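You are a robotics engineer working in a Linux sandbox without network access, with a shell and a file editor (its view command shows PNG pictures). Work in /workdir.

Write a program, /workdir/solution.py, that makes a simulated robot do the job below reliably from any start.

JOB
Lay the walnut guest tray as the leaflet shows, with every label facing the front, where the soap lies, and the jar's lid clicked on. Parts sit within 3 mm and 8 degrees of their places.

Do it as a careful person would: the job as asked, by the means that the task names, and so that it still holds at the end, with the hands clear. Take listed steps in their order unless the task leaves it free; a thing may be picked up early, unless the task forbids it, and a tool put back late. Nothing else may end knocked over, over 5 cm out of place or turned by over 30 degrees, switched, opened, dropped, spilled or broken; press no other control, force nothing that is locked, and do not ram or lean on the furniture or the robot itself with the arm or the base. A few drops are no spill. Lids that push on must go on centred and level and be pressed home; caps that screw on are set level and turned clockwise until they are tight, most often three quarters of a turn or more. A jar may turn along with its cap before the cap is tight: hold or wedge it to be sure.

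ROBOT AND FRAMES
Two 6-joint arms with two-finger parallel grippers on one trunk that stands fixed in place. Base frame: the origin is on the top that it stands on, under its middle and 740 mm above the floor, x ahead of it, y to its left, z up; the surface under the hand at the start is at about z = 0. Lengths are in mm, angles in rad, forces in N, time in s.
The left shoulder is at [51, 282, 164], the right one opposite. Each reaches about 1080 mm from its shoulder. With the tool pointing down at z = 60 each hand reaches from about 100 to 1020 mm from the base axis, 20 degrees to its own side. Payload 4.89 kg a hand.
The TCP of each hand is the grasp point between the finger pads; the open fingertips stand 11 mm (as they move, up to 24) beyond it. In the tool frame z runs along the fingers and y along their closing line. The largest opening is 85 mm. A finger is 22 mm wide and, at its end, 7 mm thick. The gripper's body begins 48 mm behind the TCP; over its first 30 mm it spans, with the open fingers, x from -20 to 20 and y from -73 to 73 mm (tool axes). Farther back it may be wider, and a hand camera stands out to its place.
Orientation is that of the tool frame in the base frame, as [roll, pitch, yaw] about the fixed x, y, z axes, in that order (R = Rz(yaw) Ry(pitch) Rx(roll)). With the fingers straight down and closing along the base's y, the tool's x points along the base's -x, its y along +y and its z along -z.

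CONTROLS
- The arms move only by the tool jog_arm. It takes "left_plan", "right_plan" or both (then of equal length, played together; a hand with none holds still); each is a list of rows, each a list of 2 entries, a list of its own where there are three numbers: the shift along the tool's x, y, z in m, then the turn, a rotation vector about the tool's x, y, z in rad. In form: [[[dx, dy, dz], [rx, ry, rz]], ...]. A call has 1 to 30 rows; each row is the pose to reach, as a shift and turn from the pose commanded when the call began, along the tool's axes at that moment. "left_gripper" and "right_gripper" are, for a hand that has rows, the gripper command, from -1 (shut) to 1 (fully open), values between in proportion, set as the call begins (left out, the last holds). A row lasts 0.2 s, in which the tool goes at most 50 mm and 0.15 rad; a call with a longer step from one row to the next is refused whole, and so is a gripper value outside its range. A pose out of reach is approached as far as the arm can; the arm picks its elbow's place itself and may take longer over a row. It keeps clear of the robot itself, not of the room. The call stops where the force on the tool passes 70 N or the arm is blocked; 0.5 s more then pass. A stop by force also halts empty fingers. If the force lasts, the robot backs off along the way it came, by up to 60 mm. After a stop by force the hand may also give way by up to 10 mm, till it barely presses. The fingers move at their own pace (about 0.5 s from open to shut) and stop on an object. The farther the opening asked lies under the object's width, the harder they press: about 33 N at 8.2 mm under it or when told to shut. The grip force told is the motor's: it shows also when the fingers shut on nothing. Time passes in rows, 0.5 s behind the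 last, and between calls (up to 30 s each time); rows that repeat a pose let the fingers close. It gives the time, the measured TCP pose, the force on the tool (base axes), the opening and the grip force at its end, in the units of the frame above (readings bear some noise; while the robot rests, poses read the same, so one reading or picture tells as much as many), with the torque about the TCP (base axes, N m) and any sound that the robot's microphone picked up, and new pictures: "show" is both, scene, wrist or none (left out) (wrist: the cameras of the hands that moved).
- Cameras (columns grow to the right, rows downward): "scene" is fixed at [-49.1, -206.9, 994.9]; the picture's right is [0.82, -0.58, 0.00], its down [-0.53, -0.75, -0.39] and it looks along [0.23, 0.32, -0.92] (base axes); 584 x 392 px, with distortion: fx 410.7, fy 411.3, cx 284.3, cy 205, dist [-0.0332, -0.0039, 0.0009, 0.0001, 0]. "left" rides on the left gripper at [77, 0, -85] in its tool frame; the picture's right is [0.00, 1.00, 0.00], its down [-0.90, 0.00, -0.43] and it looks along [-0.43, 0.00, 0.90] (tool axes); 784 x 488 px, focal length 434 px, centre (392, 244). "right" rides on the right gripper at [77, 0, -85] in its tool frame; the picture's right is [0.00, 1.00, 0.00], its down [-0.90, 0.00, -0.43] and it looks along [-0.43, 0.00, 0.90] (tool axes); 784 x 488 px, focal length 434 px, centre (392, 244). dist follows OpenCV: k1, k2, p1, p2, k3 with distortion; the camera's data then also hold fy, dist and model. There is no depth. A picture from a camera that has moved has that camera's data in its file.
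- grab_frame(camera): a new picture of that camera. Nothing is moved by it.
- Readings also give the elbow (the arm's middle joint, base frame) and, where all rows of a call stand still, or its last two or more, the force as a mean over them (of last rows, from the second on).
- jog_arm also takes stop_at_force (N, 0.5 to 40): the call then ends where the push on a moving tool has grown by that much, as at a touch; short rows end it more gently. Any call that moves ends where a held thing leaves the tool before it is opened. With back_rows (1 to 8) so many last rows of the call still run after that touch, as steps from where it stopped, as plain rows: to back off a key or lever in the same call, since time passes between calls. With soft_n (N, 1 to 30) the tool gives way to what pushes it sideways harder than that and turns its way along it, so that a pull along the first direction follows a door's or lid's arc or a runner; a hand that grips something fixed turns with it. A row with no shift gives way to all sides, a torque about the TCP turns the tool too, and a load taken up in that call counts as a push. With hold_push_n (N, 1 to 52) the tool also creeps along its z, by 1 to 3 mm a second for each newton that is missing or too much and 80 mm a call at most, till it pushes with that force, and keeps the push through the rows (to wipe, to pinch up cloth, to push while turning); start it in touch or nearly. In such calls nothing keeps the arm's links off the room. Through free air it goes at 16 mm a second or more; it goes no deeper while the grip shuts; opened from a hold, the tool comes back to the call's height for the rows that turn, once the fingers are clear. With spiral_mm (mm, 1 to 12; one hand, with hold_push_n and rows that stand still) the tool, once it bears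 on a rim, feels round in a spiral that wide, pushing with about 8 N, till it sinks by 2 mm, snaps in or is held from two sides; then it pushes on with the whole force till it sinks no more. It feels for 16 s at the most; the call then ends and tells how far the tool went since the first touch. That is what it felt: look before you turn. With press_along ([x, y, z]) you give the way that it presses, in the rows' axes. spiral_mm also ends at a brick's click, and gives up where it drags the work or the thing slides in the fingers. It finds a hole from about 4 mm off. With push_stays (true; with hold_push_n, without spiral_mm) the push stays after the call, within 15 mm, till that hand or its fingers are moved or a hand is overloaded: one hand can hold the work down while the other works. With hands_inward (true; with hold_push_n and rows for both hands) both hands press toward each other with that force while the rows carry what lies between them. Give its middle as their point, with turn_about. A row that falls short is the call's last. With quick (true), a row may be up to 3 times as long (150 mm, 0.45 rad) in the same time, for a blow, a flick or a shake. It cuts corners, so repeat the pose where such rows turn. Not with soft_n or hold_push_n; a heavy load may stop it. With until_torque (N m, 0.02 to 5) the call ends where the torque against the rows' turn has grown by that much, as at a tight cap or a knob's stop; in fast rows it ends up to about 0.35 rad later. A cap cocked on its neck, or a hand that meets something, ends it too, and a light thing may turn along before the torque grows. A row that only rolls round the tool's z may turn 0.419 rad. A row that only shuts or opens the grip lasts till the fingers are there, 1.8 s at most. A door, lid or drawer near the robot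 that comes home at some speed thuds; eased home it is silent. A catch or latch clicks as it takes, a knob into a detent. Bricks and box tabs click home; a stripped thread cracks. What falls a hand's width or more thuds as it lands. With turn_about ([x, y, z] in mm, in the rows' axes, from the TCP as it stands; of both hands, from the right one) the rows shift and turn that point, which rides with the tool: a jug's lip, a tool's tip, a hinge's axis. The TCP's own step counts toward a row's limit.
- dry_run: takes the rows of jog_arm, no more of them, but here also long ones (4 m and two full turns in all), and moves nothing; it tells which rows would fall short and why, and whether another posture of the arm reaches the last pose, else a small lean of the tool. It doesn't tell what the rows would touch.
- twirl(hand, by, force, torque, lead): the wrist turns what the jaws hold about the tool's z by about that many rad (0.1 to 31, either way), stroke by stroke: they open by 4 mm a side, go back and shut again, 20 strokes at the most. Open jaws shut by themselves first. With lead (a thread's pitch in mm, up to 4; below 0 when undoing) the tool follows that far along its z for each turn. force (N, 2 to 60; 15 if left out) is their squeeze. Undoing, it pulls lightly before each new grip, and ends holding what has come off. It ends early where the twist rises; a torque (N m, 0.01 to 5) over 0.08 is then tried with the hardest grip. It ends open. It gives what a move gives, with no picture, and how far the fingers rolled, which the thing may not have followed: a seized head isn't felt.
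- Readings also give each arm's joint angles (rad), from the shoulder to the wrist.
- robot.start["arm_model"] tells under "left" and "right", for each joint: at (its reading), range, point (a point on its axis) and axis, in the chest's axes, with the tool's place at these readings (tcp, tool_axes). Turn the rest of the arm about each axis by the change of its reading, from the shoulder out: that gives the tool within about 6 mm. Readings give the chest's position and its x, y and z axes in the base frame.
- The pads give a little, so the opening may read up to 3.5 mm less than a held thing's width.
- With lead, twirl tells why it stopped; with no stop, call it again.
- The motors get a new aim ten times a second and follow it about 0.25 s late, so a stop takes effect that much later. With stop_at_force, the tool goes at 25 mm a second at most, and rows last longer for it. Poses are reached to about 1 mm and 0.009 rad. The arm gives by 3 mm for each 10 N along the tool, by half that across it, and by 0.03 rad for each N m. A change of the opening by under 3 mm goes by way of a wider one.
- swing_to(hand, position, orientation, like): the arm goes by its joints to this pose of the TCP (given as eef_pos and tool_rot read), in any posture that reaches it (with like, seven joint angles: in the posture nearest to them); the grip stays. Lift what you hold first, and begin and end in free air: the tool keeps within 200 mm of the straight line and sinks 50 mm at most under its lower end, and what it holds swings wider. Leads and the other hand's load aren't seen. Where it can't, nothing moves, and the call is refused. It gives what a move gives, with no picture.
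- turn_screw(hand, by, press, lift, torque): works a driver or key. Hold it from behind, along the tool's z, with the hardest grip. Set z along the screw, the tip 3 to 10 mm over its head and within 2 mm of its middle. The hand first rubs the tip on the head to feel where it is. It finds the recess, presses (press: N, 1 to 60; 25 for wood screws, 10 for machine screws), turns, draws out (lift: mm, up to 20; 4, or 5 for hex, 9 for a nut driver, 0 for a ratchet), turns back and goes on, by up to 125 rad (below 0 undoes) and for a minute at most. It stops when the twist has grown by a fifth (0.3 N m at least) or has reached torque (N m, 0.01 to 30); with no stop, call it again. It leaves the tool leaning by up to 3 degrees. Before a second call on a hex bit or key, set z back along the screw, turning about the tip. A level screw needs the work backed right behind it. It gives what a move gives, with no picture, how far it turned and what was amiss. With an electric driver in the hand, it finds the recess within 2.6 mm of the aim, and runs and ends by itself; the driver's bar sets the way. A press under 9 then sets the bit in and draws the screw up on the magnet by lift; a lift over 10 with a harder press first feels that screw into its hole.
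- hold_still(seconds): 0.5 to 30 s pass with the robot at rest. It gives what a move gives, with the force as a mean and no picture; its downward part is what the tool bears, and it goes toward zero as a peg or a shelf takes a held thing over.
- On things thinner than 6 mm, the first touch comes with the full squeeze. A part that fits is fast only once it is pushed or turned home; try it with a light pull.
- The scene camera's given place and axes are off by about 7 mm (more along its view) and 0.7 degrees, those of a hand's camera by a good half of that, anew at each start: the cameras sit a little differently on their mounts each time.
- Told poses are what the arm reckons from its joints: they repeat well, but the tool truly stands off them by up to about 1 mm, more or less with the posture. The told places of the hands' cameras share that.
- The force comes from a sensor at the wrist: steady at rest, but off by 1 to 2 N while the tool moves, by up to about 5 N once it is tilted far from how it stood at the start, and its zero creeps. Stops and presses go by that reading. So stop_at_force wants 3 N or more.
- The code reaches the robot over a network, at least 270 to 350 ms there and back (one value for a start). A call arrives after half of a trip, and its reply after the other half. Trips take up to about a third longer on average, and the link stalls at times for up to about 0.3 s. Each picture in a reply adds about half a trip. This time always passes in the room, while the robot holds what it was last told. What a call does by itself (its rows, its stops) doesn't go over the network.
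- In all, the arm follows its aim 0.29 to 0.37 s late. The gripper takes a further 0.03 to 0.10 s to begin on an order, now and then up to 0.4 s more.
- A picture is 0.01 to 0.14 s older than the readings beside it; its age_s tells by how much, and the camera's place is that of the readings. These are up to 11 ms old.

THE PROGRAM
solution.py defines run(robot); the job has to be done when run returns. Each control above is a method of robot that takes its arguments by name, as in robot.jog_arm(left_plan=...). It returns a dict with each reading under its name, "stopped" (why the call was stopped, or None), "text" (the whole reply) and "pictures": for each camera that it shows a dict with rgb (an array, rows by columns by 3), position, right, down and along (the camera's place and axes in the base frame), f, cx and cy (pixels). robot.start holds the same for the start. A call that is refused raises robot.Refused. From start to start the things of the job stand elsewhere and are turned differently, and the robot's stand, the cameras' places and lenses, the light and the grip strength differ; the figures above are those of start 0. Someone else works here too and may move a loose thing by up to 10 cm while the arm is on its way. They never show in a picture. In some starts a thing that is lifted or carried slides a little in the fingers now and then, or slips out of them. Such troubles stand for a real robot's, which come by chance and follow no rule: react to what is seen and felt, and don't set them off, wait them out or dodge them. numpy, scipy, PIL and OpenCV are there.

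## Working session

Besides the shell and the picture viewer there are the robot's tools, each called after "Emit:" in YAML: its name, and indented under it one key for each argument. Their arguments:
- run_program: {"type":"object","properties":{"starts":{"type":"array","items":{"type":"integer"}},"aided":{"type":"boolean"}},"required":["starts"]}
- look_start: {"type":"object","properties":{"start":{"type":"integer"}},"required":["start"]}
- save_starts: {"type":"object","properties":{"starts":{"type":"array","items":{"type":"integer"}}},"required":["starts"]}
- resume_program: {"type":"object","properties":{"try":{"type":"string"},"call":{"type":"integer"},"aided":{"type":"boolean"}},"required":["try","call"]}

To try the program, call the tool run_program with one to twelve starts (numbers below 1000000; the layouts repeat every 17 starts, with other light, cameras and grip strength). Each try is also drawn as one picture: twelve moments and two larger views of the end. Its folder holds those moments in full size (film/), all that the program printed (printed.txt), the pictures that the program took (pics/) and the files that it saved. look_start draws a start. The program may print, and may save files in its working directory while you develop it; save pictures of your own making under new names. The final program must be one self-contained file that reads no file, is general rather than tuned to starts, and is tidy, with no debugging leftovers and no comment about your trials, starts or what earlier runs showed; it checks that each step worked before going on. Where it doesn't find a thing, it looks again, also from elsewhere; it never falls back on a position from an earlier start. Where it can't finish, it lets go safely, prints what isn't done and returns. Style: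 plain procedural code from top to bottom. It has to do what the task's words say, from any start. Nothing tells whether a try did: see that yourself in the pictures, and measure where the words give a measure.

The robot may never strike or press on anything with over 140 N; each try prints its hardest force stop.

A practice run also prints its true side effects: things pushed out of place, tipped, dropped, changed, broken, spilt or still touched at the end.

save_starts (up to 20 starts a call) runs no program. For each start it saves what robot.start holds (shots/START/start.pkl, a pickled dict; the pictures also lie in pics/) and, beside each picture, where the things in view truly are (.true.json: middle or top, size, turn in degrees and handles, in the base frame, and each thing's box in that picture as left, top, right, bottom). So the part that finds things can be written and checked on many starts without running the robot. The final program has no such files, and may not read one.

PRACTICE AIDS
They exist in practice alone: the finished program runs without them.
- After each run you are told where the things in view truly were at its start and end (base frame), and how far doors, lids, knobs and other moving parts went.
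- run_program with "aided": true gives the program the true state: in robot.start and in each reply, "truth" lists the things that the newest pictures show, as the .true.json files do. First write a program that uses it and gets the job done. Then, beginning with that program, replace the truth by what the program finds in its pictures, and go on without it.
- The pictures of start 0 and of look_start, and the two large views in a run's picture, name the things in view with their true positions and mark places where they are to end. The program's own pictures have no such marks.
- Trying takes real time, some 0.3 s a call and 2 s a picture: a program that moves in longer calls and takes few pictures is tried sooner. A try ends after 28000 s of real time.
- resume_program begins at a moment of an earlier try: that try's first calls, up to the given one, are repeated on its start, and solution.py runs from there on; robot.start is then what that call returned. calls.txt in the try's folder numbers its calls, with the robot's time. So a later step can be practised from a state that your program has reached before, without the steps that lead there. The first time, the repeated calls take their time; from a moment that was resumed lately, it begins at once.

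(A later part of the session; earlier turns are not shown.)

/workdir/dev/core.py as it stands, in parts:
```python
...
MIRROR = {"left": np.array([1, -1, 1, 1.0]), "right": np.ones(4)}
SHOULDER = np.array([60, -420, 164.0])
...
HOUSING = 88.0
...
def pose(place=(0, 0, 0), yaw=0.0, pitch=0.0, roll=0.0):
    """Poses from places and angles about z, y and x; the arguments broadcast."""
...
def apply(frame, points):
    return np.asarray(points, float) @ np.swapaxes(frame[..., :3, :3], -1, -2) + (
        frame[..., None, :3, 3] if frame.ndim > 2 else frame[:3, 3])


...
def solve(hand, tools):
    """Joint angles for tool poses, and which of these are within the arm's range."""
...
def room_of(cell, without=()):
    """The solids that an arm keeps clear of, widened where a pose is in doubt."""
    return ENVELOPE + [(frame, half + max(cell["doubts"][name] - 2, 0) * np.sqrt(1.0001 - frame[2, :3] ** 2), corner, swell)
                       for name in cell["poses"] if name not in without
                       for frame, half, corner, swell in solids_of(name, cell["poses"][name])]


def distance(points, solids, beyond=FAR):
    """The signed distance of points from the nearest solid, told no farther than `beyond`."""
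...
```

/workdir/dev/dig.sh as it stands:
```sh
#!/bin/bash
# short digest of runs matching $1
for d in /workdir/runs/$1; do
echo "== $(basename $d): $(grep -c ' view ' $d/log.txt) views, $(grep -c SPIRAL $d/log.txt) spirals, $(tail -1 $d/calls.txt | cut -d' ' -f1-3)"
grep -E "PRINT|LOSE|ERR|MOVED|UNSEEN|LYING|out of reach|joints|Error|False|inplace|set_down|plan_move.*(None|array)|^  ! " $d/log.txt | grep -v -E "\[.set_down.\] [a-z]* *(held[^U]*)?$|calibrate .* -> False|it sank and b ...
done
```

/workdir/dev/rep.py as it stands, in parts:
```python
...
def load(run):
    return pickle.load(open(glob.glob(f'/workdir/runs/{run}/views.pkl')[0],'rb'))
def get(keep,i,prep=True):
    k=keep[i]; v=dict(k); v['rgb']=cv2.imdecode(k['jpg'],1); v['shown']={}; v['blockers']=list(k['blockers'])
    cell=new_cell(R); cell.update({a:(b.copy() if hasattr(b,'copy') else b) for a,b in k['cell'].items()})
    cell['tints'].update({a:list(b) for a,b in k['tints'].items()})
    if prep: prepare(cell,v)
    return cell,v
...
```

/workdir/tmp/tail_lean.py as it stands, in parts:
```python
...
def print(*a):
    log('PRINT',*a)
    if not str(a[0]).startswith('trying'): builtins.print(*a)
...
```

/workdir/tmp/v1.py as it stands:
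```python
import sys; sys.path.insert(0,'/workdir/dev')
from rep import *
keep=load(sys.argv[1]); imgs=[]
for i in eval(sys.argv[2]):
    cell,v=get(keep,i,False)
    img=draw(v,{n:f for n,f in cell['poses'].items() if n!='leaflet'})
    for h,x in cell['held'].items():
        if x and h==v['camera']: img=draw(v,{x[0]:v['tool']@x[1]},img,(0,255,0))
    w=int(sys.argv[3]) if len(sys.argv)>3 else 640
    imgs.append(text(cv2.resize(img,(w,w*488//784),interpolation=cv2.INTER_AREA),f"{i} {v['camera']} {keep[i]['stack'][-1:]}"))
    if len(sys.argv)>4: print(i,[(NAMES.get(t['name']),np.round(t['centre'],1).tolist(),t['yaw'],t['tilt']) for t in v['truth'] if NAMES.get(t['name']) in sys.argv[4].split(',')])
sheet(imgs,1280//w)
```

```bash
cd /workdir && dev/dig.sh "026_*" 170 14
```

```text
== 026_start119: 90 views, 1 spirals, 376 897.3 s
inplace dental kit None
plan_move soap -> ('soap', 'right', 2.47, 'tilt', 0.3, array([-15., 170.,   0.])) | call 214 clock 519.8 cpu 2
plan_move soap -> ('soap', 'right', 2.44, 'tilt', 0.3, array([-15., 170.,   0.])) | call 230 clock 575.9 cpu 2
set_down right -> True | call 253 clock 623.1 cpu 1
inplace soap None
inplace lid None
inplace lid None
== 026_start120: 91 views, 0 spirals, 375 910.8 s
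plan_move soap -> ('soap', 'right', 2.36, 'tilt', 0.3, array([285., -70.,   0.])) | call 223 clock 524.5 cpu 2
plan_move soap -> ('soap', 'right', 2.36, 'tilt', 0.3, array([285., -70.,   0.])) | call 235 clock 574.1 cpu 2
LOSE soap [124.37 284.95   4.  ]
PRINT trying again: the soap has been moved
inplace lid None
== 026_start128: 82 views, 1 spirals, 367 879.1 s
plan_move soap -> ('soap', 'right', 2.33, 'tilt', 0.3, array([360., 245.,   0.])) | call 202 clock 489.4 cpu 2
plan_move soap -> ('soap', 'right', 2.33, 'tilt', 0.3, array([360., 245.,   0.])) | call 220 clock 554.9 cpu 2
set_down right -> True | call 242 clock 596.9 cpu 0
== 026_start130: 112 views, 0 spirals, 455 1210.0 s
! 32 110.6 ['the left upper arm leant on something, up to 7 N']
! 33 112.7 ['the left upper arm leant on something, up to 26 N', 'stopped in row 7 (left hand): the arm was blocked; the commanded pose is now the measured one']
! 42 140.4 ['the left upper arm leant on something, up to 12 N', 'heard: thud']
view 17  r ['examine'] trsurisolo MOVED supply[-8.  0.  0.] ERR supply 8/3
plan_move dental kit -> ('dental kit', 'right', 2.52, 'tilt', 0.3, array([ 60., 215.,   0.])) | call 131 clock 341.3 cpu 1
LOSE dental kit [ -9.48 298.13   0.  ]
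PRINT trying again: the dental kit is nowhere to be seen
PRINT Not done: the dental kit is not in its place
== 026_start131: 97 views, 0 spirals, 426 1060.4 s
view 17  s ['overview'] letrsuridelija MOVED rinse[ 14. -10.   0.]
view 17 again s ['overview'] letrsuridelija MOVED rinse[-14.  10.   0.]
! 155 411.5 ['heard: thud', 'stopped in row 8 (right hand): the held thing left the tool; the commanded pose is now the measured one']
LOSE rinse [ 76.92 136.16 117.  ]
PRINT trying again: the rinse slipped out of the fingers
view 37  r [] trsurishsolija +rinse[ 45. 158.  15.]LYING
plan_move rinse -> None | call 160 clock 425.9 cpu 0
plan_move rinse -> None | call 169 clock 455.1 cpu 0
PRINT trying again: the fingers did not close on the soap
view 58  l ['examine'] soja MOVED soap[-86.  35.  -0.]
plan_move soap -> ('soap', 'left', 2.44, 'tilt', 0.0, array([ 315., -265.,    0.])) | call 276 clock 715.0 cpu 1
set_down left -> True | call 302 clock 780.1 cpu 1
inplace lid None
plan_move rinse -> None | call 418 clock 1035.8 cpu 0
== 026_start132: 109 views, 2 spirals, 475 1199.4 s
! 223 565.2 ['heard: thud', 'stopped in row 7 (left hand): the held thing left the tool; the commanded pose is now the measured one']
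LOSE shower cap [ 212.   -157.54  117.62]
PRINT trying again: the shower cap slipped out of the fingers
view 52  l [] trsushsolija +shower cap[ 246. -225.   22.]LYING
plan_move shower cap -> ('shower cap', 'left', 3.9, 'tilt', 0.8, array([345., 200.,   0.])) | call 226 clock 569.5 cpu 2
plan_move shower cap -> ('shower cap', 'left', 3.22, 'tilt', 0.8, array([345., 200.,   0.])) | call 234 clock 595.4 cpu 3
view 57  l ['set_down'] shlesolija MOVED leaflet[ 2. -9.  0.] held[-1.7 -0.9  2.4]
set_down left -> True | call 258 clock 651.5 cpu 1
plan_move soap -> ('soap', 'right', 2.36, 'tilt', 0.0, array([345., 185.,   0.])) | call 290 clock 732.5 cpu 2
LOSE soap [126.83 234.98   4.  ]
plan_move soap -> ('soap', 'right', 2.38, 'tilt', 0.0, array([345., 185.,   0.])) | call 305 clock 779.3 cpu 2
LOSE soap [125.05 234.5    4.  ]
PRINT trying again: the soap has been moved
plan_move soap -> ('soap', 'right', 2.35, 'tilt', 0.0, array([345., 185.,   0.])) | call 315 clock 801.5 cpu 2
== 026_start134: 86 views, 0 spirals, 368 846.6 s
plan_move lotion -> ('lotion', 'left', 1.95, 'tilt', 0.0, array([315., -10.,   0.])) | call 69 clock 209.1 cpu 2
set_down left -> True | call 92 clock 257.4 cpu 1
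plan_move soap -> ('soap', 'left', 3.41, 'tilt', 0.8, array([330., 245.,   0.])) | call 233 clock 547.2 cpu 1
set_down left -> True | call 256 clock 598.4 cpu 1
inplace lid None
== 026_start135: 93 views, 0 spirals, 401 982.6 s
view 17  r ['examine'] lerilo MOVED leaflet[ 9. -9.  0.] ERR leaflet 11/5
plan_move shower cap -> ('shower cap', 'right', 2.15, 'tilt', 0.3, array([-30., 215.,   0.])) | call 187 clock 458.7 cpu 2
plan_move shower cap -> ('shower cap', 'right', 2.14, 'tilt', 0.3, array([-30., 215.,   0.])) | call 196 clock 488.3 cpu 2
view 48  r ['set_down'] sushso MOVED supply[-8.  0.  0.] ERR supply 7/3
set_down right -> True | call 223 clock 560.3 cpu 3
plan_move soap -> ('soap', 'right', 2.37, 'tilt', 0.3, array([360., 215.,   0.])) | call 255 clock 632.8 cpu 2
view 54  r ['examine'] susoja MOVED supply[ 8. -0.  0.]
plan_move soap -> ('soap', 'right', 2.47, 'tilt', 0.3, array([-30., 215.,   0.])) | call 264 clock 660.5 cpu 2
set_down right -> True | call 287 clock 707.5 cpu 1
```

```bash
cd /workdir && head -32 runs/026_start130/log.txt | cut -c1-250; python tmp/v1.py 026_start130 "range(0,12)" 426 "dental kit" | cut -c1-80; cat > tmp/t3.py <<'E'
import sys; sys.path.insert(0,'/workdir/dev')
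from rep import *
keep=load(sys.argv[1])
for i in eval(sys.argv[2]):
    k=keep[i]
    if k['camera']!='left': continue
    j=solve('left',k['tool'])[0][0]
    h=apply(pose(SHOULDER,yaw=j[0]),[(0,110,0),(0,145,0)])*MIRROR['left'][:3]
    print(i,k['call'],j,h[1].round())
E
python tmp/t3.py 026_start130 "range(14)"
```

```text
      view 0  s ['survey'] letrsurideshsoliloja +leaflet[476. -51.  -0.] +tray[ 147. -130.    0.] +supply[245. 201.  -0.] +rinse[259. -16.   0.] +dental kit[ -8. 315.   0.] +shower cap[275. 388.   0.] +soap[212. 258.   4.] +lid[211.  85.   4.] +lotio
      view 1  s ['overview'] letrsurideshsoliloja
  overview ->  | call 4 clock 23.4 cpu 1
      view 2  l ['survey'] letrsurishsoliloja
      view 3  l ['survey'] deshso
      view 4  r ['calibrate'] tr
      view 5  r ['calibrate'] tr
      view 6  r ['calibrate'] trli
      view 7  r ['calibrate'] trlo
      mount [ 0.44 -0.95  0.34 -0.26 -0.15  0.08] miss [0.25 0.22 0.24 0.24]
      view 7 again r ['calibrate'] tr
      view 7 again r ['calibrate'] tr
      view 7 again r ['calibrate'] trli
      view 7 again r ['calibrate'] trlo
  calibrate right tray -> True | call 26 clock 89.6 cpu 8
  calibrate left tray -> False | call 26 clock 89.6 cpu 0
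      view 8  l ['calibrate'] surishsolija
  ! 32 110.6 ['the left upper arm leant on something, up to 7 N']
  ! 33 112.7 ['the left upper arm leant on something, up to 26 N', 'stopped in row 7 (left hand): the arm was blocked; the commanded pose is now the measured one']
  calibrate left supply -> False | call 33 clock 112.7 cpu 2
      view 9  s ['overview'] letrsurishsoliloja
      mount [ 1.87  0.49  0.48 -0.15  0.56 -0.19] miss [0.11]
      view 9 again s ['overview'] letrsurishsoliloja
  overview ->  | call 37 clock 119.8 cpu 1
      view 10  r ['sharpen'] lesurishsolija
  sharpen leaflet ->  | call 40 clock 129.7 cpu 2
  sharpen supply ->  | call 40 clock 129.7 cpu 0
 survey ->  | call 40 clock 129.7 cpu 36
  ! 42 140.4 ['the left upper arm leant on something, up to 12 N', 'heard: thud']
 calibrate left tray -> False | call 43 clock 144.0 cpu 2
      view 11  l ['calibrate'] susolija
      view 12  l ['calibrate'] surishsolija
0 [('dental kit', [-7.0, 298.0, 45.0], 38.0, 0)]
1 [('dental kit', [-7.0, 298.0, 45.0], 38.0, 0)]
2 [('dental kit', [-7.0, 298.0, 45.0], 38.0, 0)]
3 [('dental kit', [-7.0, 298.0, 45.0], 38.0, 0)]
4 [('dental kit', [-7.0, 298.0, 45.0], 38.0, 0)]
5 [('dental kit', [-7.0, 298.0, 45.0], 38.0, 0)]
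6 [('dental kit', [-7.0, 298.0, 45.0], 38.0, 0)]
7 [('dental kit', [-7.0, 298.0, 45.0], 38.0, 0)]
8 [('dental kit', [-7.0, 298.0, 45.0], 38.0, 0)]
9 [('dental kit', [-26.0, 295.0, 45.0], 32.0, 0)]
10 [('dental kit', [-26.0, 295.0, 45.0], 32.0, 0)]
11 [('dental kit', [-202.0, 414.0, -728.0], 158.0, 90)]
2 7 [-0.07 -0.15  1.26  0.67  1.53 -0.94] [ 70. 275. 164.]
3 11 [-0.07  0.09  1.88  1.45  1.72  2.13] [ 70. 275. 164.]
8 31 [-0.06 -0.75  2.2   1.45  1.57 -1.8 ] [ 68. 275. 164.]
11 46 [ 0.14 -0.68  2.38  1.69  1.57 -1.6 ] [ 39. 277. 164.]
12 49 [ 0.12 -0.32  1.9   1.31  1.44  0.45] [ 43. 276. 164.]
13 53 [ 0.09 -0.16  2.16  1.49  1.35 -2.75] [ 47. 276. 164.]
```

View /workdir/tmp/a.png

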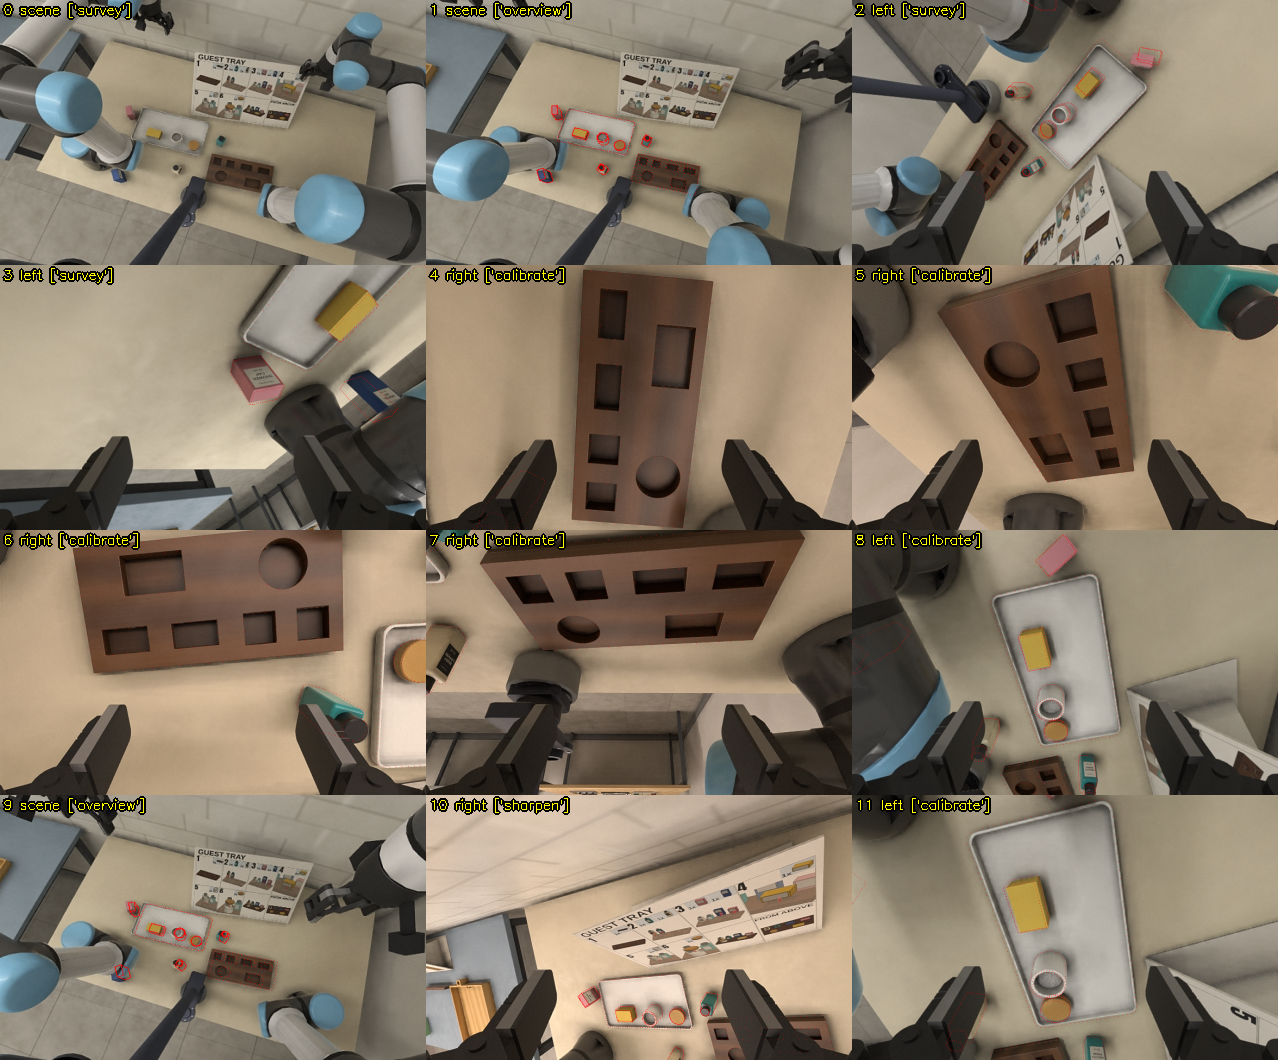

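```bash
cd /workdir && python - <<'E'
import sys; sys.path.insert(0,'/workdir/dev')
from rep import *
keep=load('026_start130')
for i in (3,4,8,9):
    c=keep[i]['cell']; print(i,c['poses']['dental kit'][:3,3],round(c['doubts']['dental kit'],1))
cell,v=get(keep,8,False)
turns=np.arange(-0.3,0.6,0.1)
housing = apply(pose(SHOULDER, yaw=turns), [(0, 110, 0), (0, 145, 0)]) * MIRROR['left'][:3]
print(turns, distance(housing, room_of(cell), 2 * HOUSING).min(1) - HOUSING)
E
python tmp/v1.py 026_start131 "[35,36,37,38,39,96]" 426 rinse; cat dev/sim.py
```

```text
3 [ -8.25 315.29   0.  ] 38.2
4 [ -9.48 298.13   0.  ] 45.0
8 [ -9.48 298.13   0.  ] 45.0
9 [ -9.48 298.13   0.  ] 45.0
[-0.3 -0.2 -0.1  0.   0.1  0.2  0.3  0.4  0.5] [ -9.21 -12.28 -13.99 -14.43 -14.43 -14.43 -14.43 -14.43 -14.43]
35 [('rinse', [43.0, 164.0, 41.0], -16.0, 0)]
36 [('rinse', [43.0, 164.0, 41.0], -16.0, 0)]
37 [('rinse', [41.0, 119.0, 15.0], -10.0, 90)]
38 [('rinse', [41.0, 119.0, 15.0], -10.0, 90)]
39 [('rinse', [41.0, 119.0, 15.0], -10.0, 90)]
"""Kinematic stand-in for the robot: tests searching and planning without pictures."""
import os,sys,pickle,time,traceback,builtins
os.environ['OMP_NUM_THREADS']='1';os.environ['OPENBLAS_NUM_THREADS']='1'
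sys.path.insert(0,'/workdir/dev')
import core as C
from core import *
np.set_printoptions(suppress=True,precision=2,linewidth=170)
L=pickle.load(open('/workdir/tmp/layouts.pkl','rb'))
def layout(s):
    T={n:pose(p[:3],np.radians(p[3])) for n,p in L[s%17].items()}
    st=pickle.load(open(f'/workdir/shots/{s%17}/start.pkl','rb'))
    q={h:np.delete(st[h+'_joint angles'],2) for h in HANDS}
    if s<1000: return T,q,st
    r=np.random.default_rng(s); flip=-1 if s%17==12 else 1
    loose=['rinse','dental kit','shower cap','lotion']
    for n in loose: T.pop(n)
    for n in ('tray','leaflet'): 
        for _ in range(50):
            f=pose(np.r_[r.normal(size=2)*12,0])@T[n]@pose(yaw=r.normal()*.08)
            c=apply(f,ring(128,61,0,5)) if n=='tray' else apply(f,[(-210,-96,5),(210,-96,5),(0,-96,5)])
            if distance(c,[x for m in T if m!=n and m in('tray','leaflet','supply') for x in solids_of(m,T[m])]+MAST+PEDESTALS['left']+PEDESTALS['right']).min()>8: T[n]=f; break
    for n in ('soap','jar','lid'):
        f=pose(np.r_[r.normal(size=2)*8,0])@T[n]@pose(yaw=r.uniform(-3.2,3.2)*(r.random()<.5))
        if distance(apply(f,hull_points(n)+(0,0,1)),[x for m in T if m!=n for x in solids_of(m,T[m])]).min()>.5: T[n]=f
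    for n in loose:
        while True:
            p=np.array([r.uniform(-55,385),r.uniform(-140,400)*flip,0.]); 
            if flip<0: p[0]=min(p[0],340)
            local=apply(inverse(T['supply']),p); on=(np.abs(local[:2])<(150,80)).all(); p[2]=4*on
            f=pose(p,r.uniform(-3.2,3.2)); pts=apply(f,hull_points(n)+(0,0,1))
            near=lambda names,d: distance(pts,[x for m in names if m in T for x in solids_of(m,T[m])],80).min()<d
            if near(PARTS,25) or near(['tray'],20) or near(['supply'],.5 if on else 8) or near(['leaflet'],35): continue
            if distance(pts,MAST+PEDESTALS['left']+PEDESTALS['right']).min()<35: continue
            if min(distance(apply(pose(SHOULDER,yaw=q[h][0]),[(0,138,0)])*MIRROR[h][:3],solids_of(n,f),200).min() for h in HANDS)<92: continue
            T[n]=f; break
    return T,q,st
class Refused(Exception): pass
class Robot:
    Refused=Refused
    def __init__(s,T,q,st):
        s.T=T; s.tool={h:links(h,q[h])[0][0] for h in HANDS}; s.w=dict.fromkeys(HANDS,85.); s.held=dict.fromkeys(HANDS); s.n=0; s.clock=0; s.views=0; s.worst=99; s.notes=[]; s.order=[]
        s.scene={**st['pictures']['scene'],'rgb':np.zeros((392,584,3),np.uint8)}; s.t0=time.process_time(); s.hook=None
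        s.start=s.reply()|{'pictures':{'scene':s.scene}}
    def reply(s,stopped=None,text=''):
        s.n+=1
        if s.n>1200 or time.process_time()-s.t0>200: raise RuntimeError('cap')
        o=dict(stopped=stopped,text=text,clock=s.clock+time.process_time()-s.t0)
        for h in HANDS:
            o[h+'_eef_pos']=s.tool[h][:3,3].tolist(); o[h+'_tool_rot']=Rotation.from_matrix(s.tool[h][:3,:3]).as_euler('xyz').tolist(); o[h+'_gripper_width']=s.w[h]
            o[h+'_contact_force']=[0,0,0]; o[h+'_joint angles']=np.insert(solve(h,s.tool[h])[0][0],2,0).tolist()
        return o
    def hold_still(s,seconds): s.clock+=seconds; return s.reply()
    def grab_frame(s,camera):
        s.views+=1
        if camera=='scene': return s.reply()|{'pictures':{'scene':s.scene}}
        c=s.tool[camera]@MOUNT
        return s.reply()|{'pictures':{camera:dict(rgb=np.zeros((488,784,3),np.uint8),right=c[:3,0],down=c[:3,1],along=c[:3,2],position=c[:3,3],f=434,cx=392,cy=244)}}
    def floor(s,n,f):
        m=middle_of(n,f)
        if n=='lid' and np.linalg.norm(m[:2]-s.T['jar'][:2,3])<5: return s.T['jar'][2,3]+39
        if (np.abs(apply(inverse(s.T['tray']),m)[:2])<(128,61)).all(): return 6
        return 4*(np.abs(apply(inverse(s.T['supply']),m)[:2])<(150,80)).all()
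    def jog_arm(s,**k):
        h='left' if 'left_plan' in k else 'right'; o=s.tool[h]; text=''; stopped=None
        if h+'_gripper' in k:
            w=(k[h+'_gripper']+1)*42.5
            if s.held[h] and w>s.w[h]:
                n=s.held[h][0]; s.held[h]=None
                if s.floor(n,s.T[n])>5: s.order.append(n)
            if not s.held[h]:
                for n in PARTS:
                    if distance(apply(o,[(0,0,tip_reach(min(w+9,85))-4)]),solids_of(n,s.T[n])).min()<0:
                        ih=inverse(o)@s.T[n]; width=2*PARTS[n]['blocks'][0][int(abs(ih[1,1])>.7)]
                        if w<width and s.w[h]>width: s.held[h]=(n,ih); w=width-1
            s.w[h]=w
        rows=np.array([o@nudge(np.r_[np.multiply(a,1000),b]) for a,b in k[h+'_plan']]); s.clock+=.2*len(rows)+.9
        st=inverse(np.concatenate([o[None],rows[:-1]]))@rows
        if np.linalg.norm(st[:,:3,3],axis=1).max()>50 or Rotation.from_matrix(st[:,:3,:3]).magnitude().max()>.15: s.notes.append('REFUSED'); raise Refused('row')
        J,ok=solve(h,rows)
        if not ok.all() and not ((J>JOINT_LOW-.07)&(J<JOINT_HIGH+.07)).all(): s.notes.append('limit')
        room=[x for n,f in s.T.items() if not(s.held[h] and s.held[h][0]==n) for x in solids_of(n,f)]
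        if 'stop_at_force' not in k and 'hold_push_n' not in k:
            g=clearance(h,J,s.w[h],room,None,0,solve(other_hand(h),s.tool[other_hand(h)])[0][0]).min()
            if g<-3 and len(rows)>5:
                who=[n for n,f in s.T.items() if not(s.held[h] and s.held[h][0]==n) and clearance(h,J,s.w[h],solids_of(n,f)).min()<min(-3,clearance(h,J,s.w[h],[]).min())]
                s.notes.append(f'gap{g:.0f} {h} {who} known {[n in s.cell["poses"] for n in who]} call {s.n} in {[f.name for f in traceback.extract_stack() if f.name in("survey","search","stand_upright","examine","calibrate","take","carry","confirm","rise","recover")]}')
        if 'hold_push_n' in k: text='heard: snap'*('spiral_mm' not in k)
        for t in rows:
            if s.held[h]:
                n,ih=s.held[h]; f=t@ih; low=apply(f,hull_points(n))[:,2].min()-s.floor(n,f)
                if low<-.5 and 'stop_at_force' in k: t=raised(t,-low); stopped='touch'
                s.T[n]=t@ih
            s.tool[h]=t
            if stopped: break
        if s.hook: text,stopped=s.hook(s,h,k) or (text,stopped)
        return s.reply(stopped,text)
def patch(R):
    def true_hiders(n): return [x for m,f in R.T.items() if m!=n for x in solids_of(m,f)]
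    def share(view,n,f,hid):
        p,o,_=outline(view,n,f,40)
        return in_sight(view,p+o,hid).mean() if len(p) else 0
    def near(n,f): return np.linalg.norm(middle_of(n,f)-middle_of(n,R.T[n]))
    def sighting(view,n):
        seen=share(view,n,R.T[n],true_hiders(n)); return dict(frame=R.T[n],fitted=R.T[n],seen=seen,merit=1,shown=seen>.45,missing=False,sharp=False)
    def refine(cell,view,n,f,depths,reach):
        return sighting(view,n) if near(n,f)<reach+3 else dict(frame=f,fitted=f,seen=1,merit=0,shown=False,missing=True,sharp=False)
    def find(cell,view,n,depths):
        if n in PARTS and view['camera']=='scene' and n in('lotion','soap'): return None
        if n in PARTS and view['camera']!='scene' and np.linalg.norm(camera_of(view)[:3,3]-R.T[n][:3,3])>700: return None
        if R.T[n][2,2]<.9 and n not in cell['fallen']: return None
        x=sighting(view,n); return x if x['shown'] else None
    def label_evidence(cell,views,n,f):
        w=sum(label_in_sight(cell,v,n,f)[1] for v in views); return (1 if f[:3,1]@R.T[n][:3,1]>.9 else -1)*w/max(w,.8)
    def follow_held(cell,view,h): view['shown'][cell['held'][h][0]]={}
    C.prepare=lambda c,v:None; C.depth_picture=lambda v,s:0; C.refine=refine; C.find=find; C.label_evidence=label_evidence; C.follow_held=follow_held
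    C.fit=lambda views,n,f,*a,**k: R.T[n] if near(n,f)<8 and n not in('jar','lid') else f
    C.judge=lambda view,n,f,hid:(share(view,n,f,hid),)+((1,1) if near(n,f)<3 else (0,0))
    C.solve_mount=lambda cell,views,n:(np.eye(4),R.T[n],np.zeros(len(views)))
    C.print=lambda *a:R.notes.append(' '.join(map(str,a)).replace('trying again: ',''))
_nc=C.new_cell; _plan=C.plan_move; _clear=C.plan_clearing
def one(s,verbose=False,hook=None):
    R=Robot(*layout(s)); R.hook=hook; patch(R); plans=[]
    def plan(cell,n,*a,**k):
        t=time.process_time(); p=_plan(cell,n,*a,**k); t=time.process_time()-t
        plans.append(n[:2]+':'+('NONE' if p is None else f"{p['hand'][0]}{p['cost']:.1f}{'s' if 'spot' in p else ''}")+(f'({t:.0f}s)' if t>5 else '')); return p
    C.plan_move=plan
    def nc(r): R.cell=_nc(r); return R.cell
    C.new_cell=nc
    def clear(cell,n):
        t=time.process_time(); p=_clear(cell,n); plans.append('CLEAR:'+(p['name'][:2] if p else 'NONE')+f'({time.process_time()-t:.0f}s)'); return p
    C.plan_clearing=clear
    try: C.run(R)
    except Exception as e: R.notes.append(traceback.format_exc()[-600:] if str(e)!='cap' else 'CAP')
    import itertools
    sq=lambda l:[k+(f'*{n}' if n>1 else '') for k,g in itertools.groupby(l) for n in [len(list(g))]]
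    o=[n for i,n in enumerate(R.order) if n not in R.order[:i]]
    return f"{s} {'ok' if o==list(PARTS) else 'ORDER '+''.join(n[:2] for n in R.order)} calls {R.n} views {R.views} cpu {time.process_time()-R.t0:.0f} "+' '.join(sq(plans))[:200]+' | '+'; '.join(sq([n for n in R.notes if 'is laid' not in n]))[:600]
if __name__=='__main__':
    from multiprocessing import Pool
    for r in Pool(2).imap_unordered(one,eval(sys.argv[1])): builtins.print(r,flush=True)Traceback (most recent call last):
  File "/workdir/tmp/v1.py", line 5, in <module>
    cell,v=get(keep,i,False)
           ~~~^^^^^^^^^^^^^^
  File "/workdir/dev/rep.py", line 13, in get
    k=keep[i]; v=dict(k); v['rgb']=cv2.imdecode(k['jpg'],1); v['shown']={}; v['blockers']=list(k['blockers'])
      ~~~~^^^
IndexError: list index out of range
```

View /workdir/tmp/a.png

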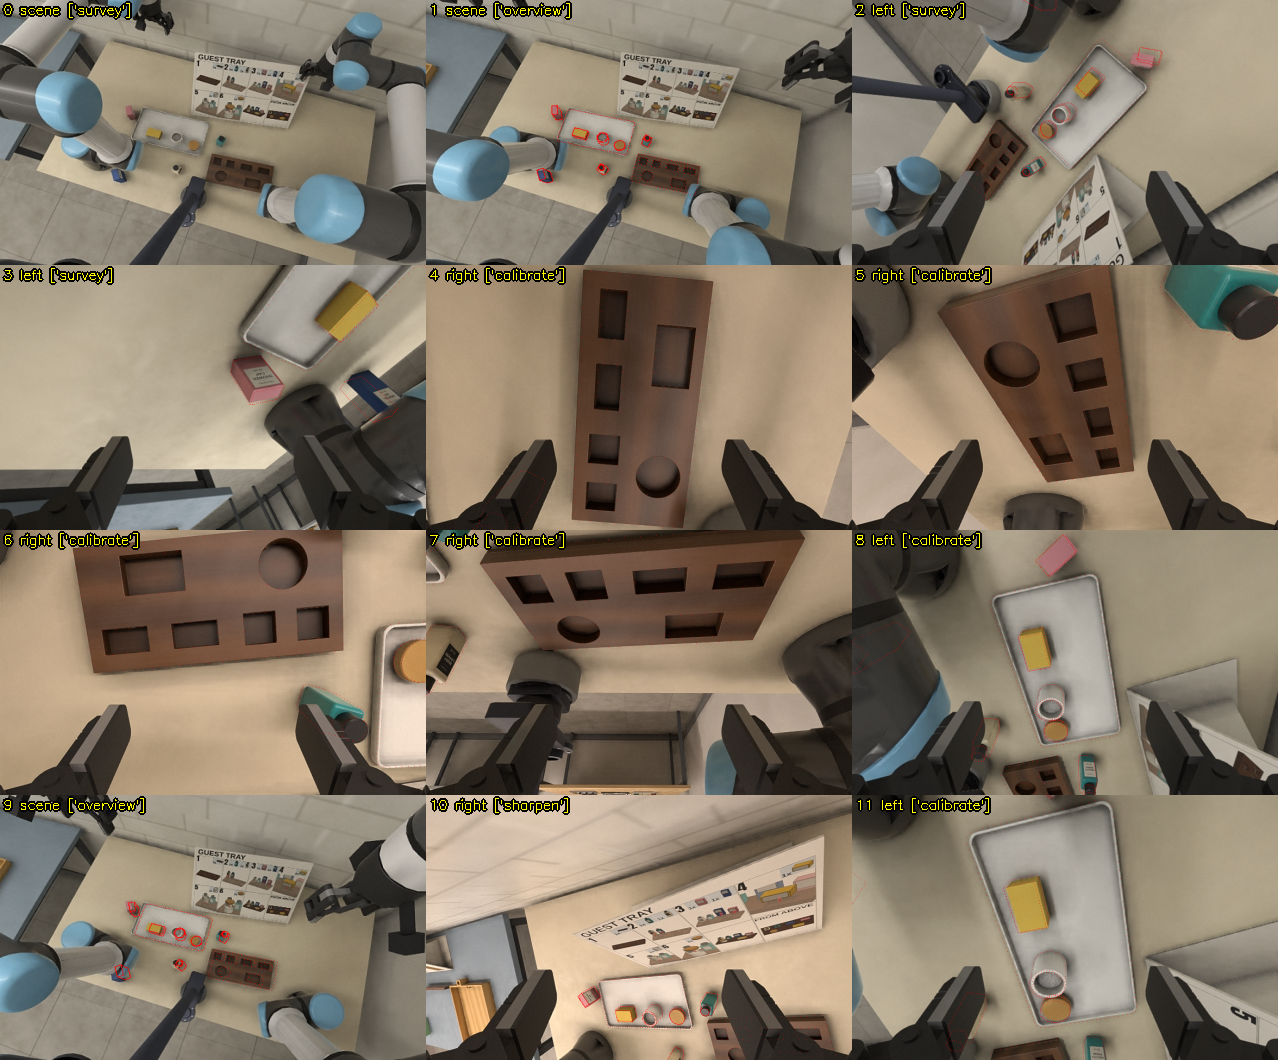

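```bash
cd /workdir && python tmp/v1.py 026_start131 "[36,37,38,39]" 640; sed -n '/155 411/,/call 169/p' runs/026_start131/log.txt | cut -c1-200
```

```text
  ! 155 411.5 ['heard: thud', 'stopped in row 8 (right hand): the held thing left the tool; the commanded pose is now the measured one']
  LOSE rinse [ 76.92 136.16 117.  ]
PRINT trying again: the rinse slipped out of the fingers
 recover ->  | call 155 clock 411.5 cpu 0
      view 37  r [] trsurishsolija +rinse[ 45. 158.  15.]LYING
 plan_move rinse -> None | call 160 clock 425.9 cpu 0
 plan_clearing rinse -> None | call 160 clock 425.9 cpu 1
      view 38  l ['examine'] ri
      view 39  l ['examine'] trri
 examine rinse ->  | call 169 clock 455.1 cpu 5
```

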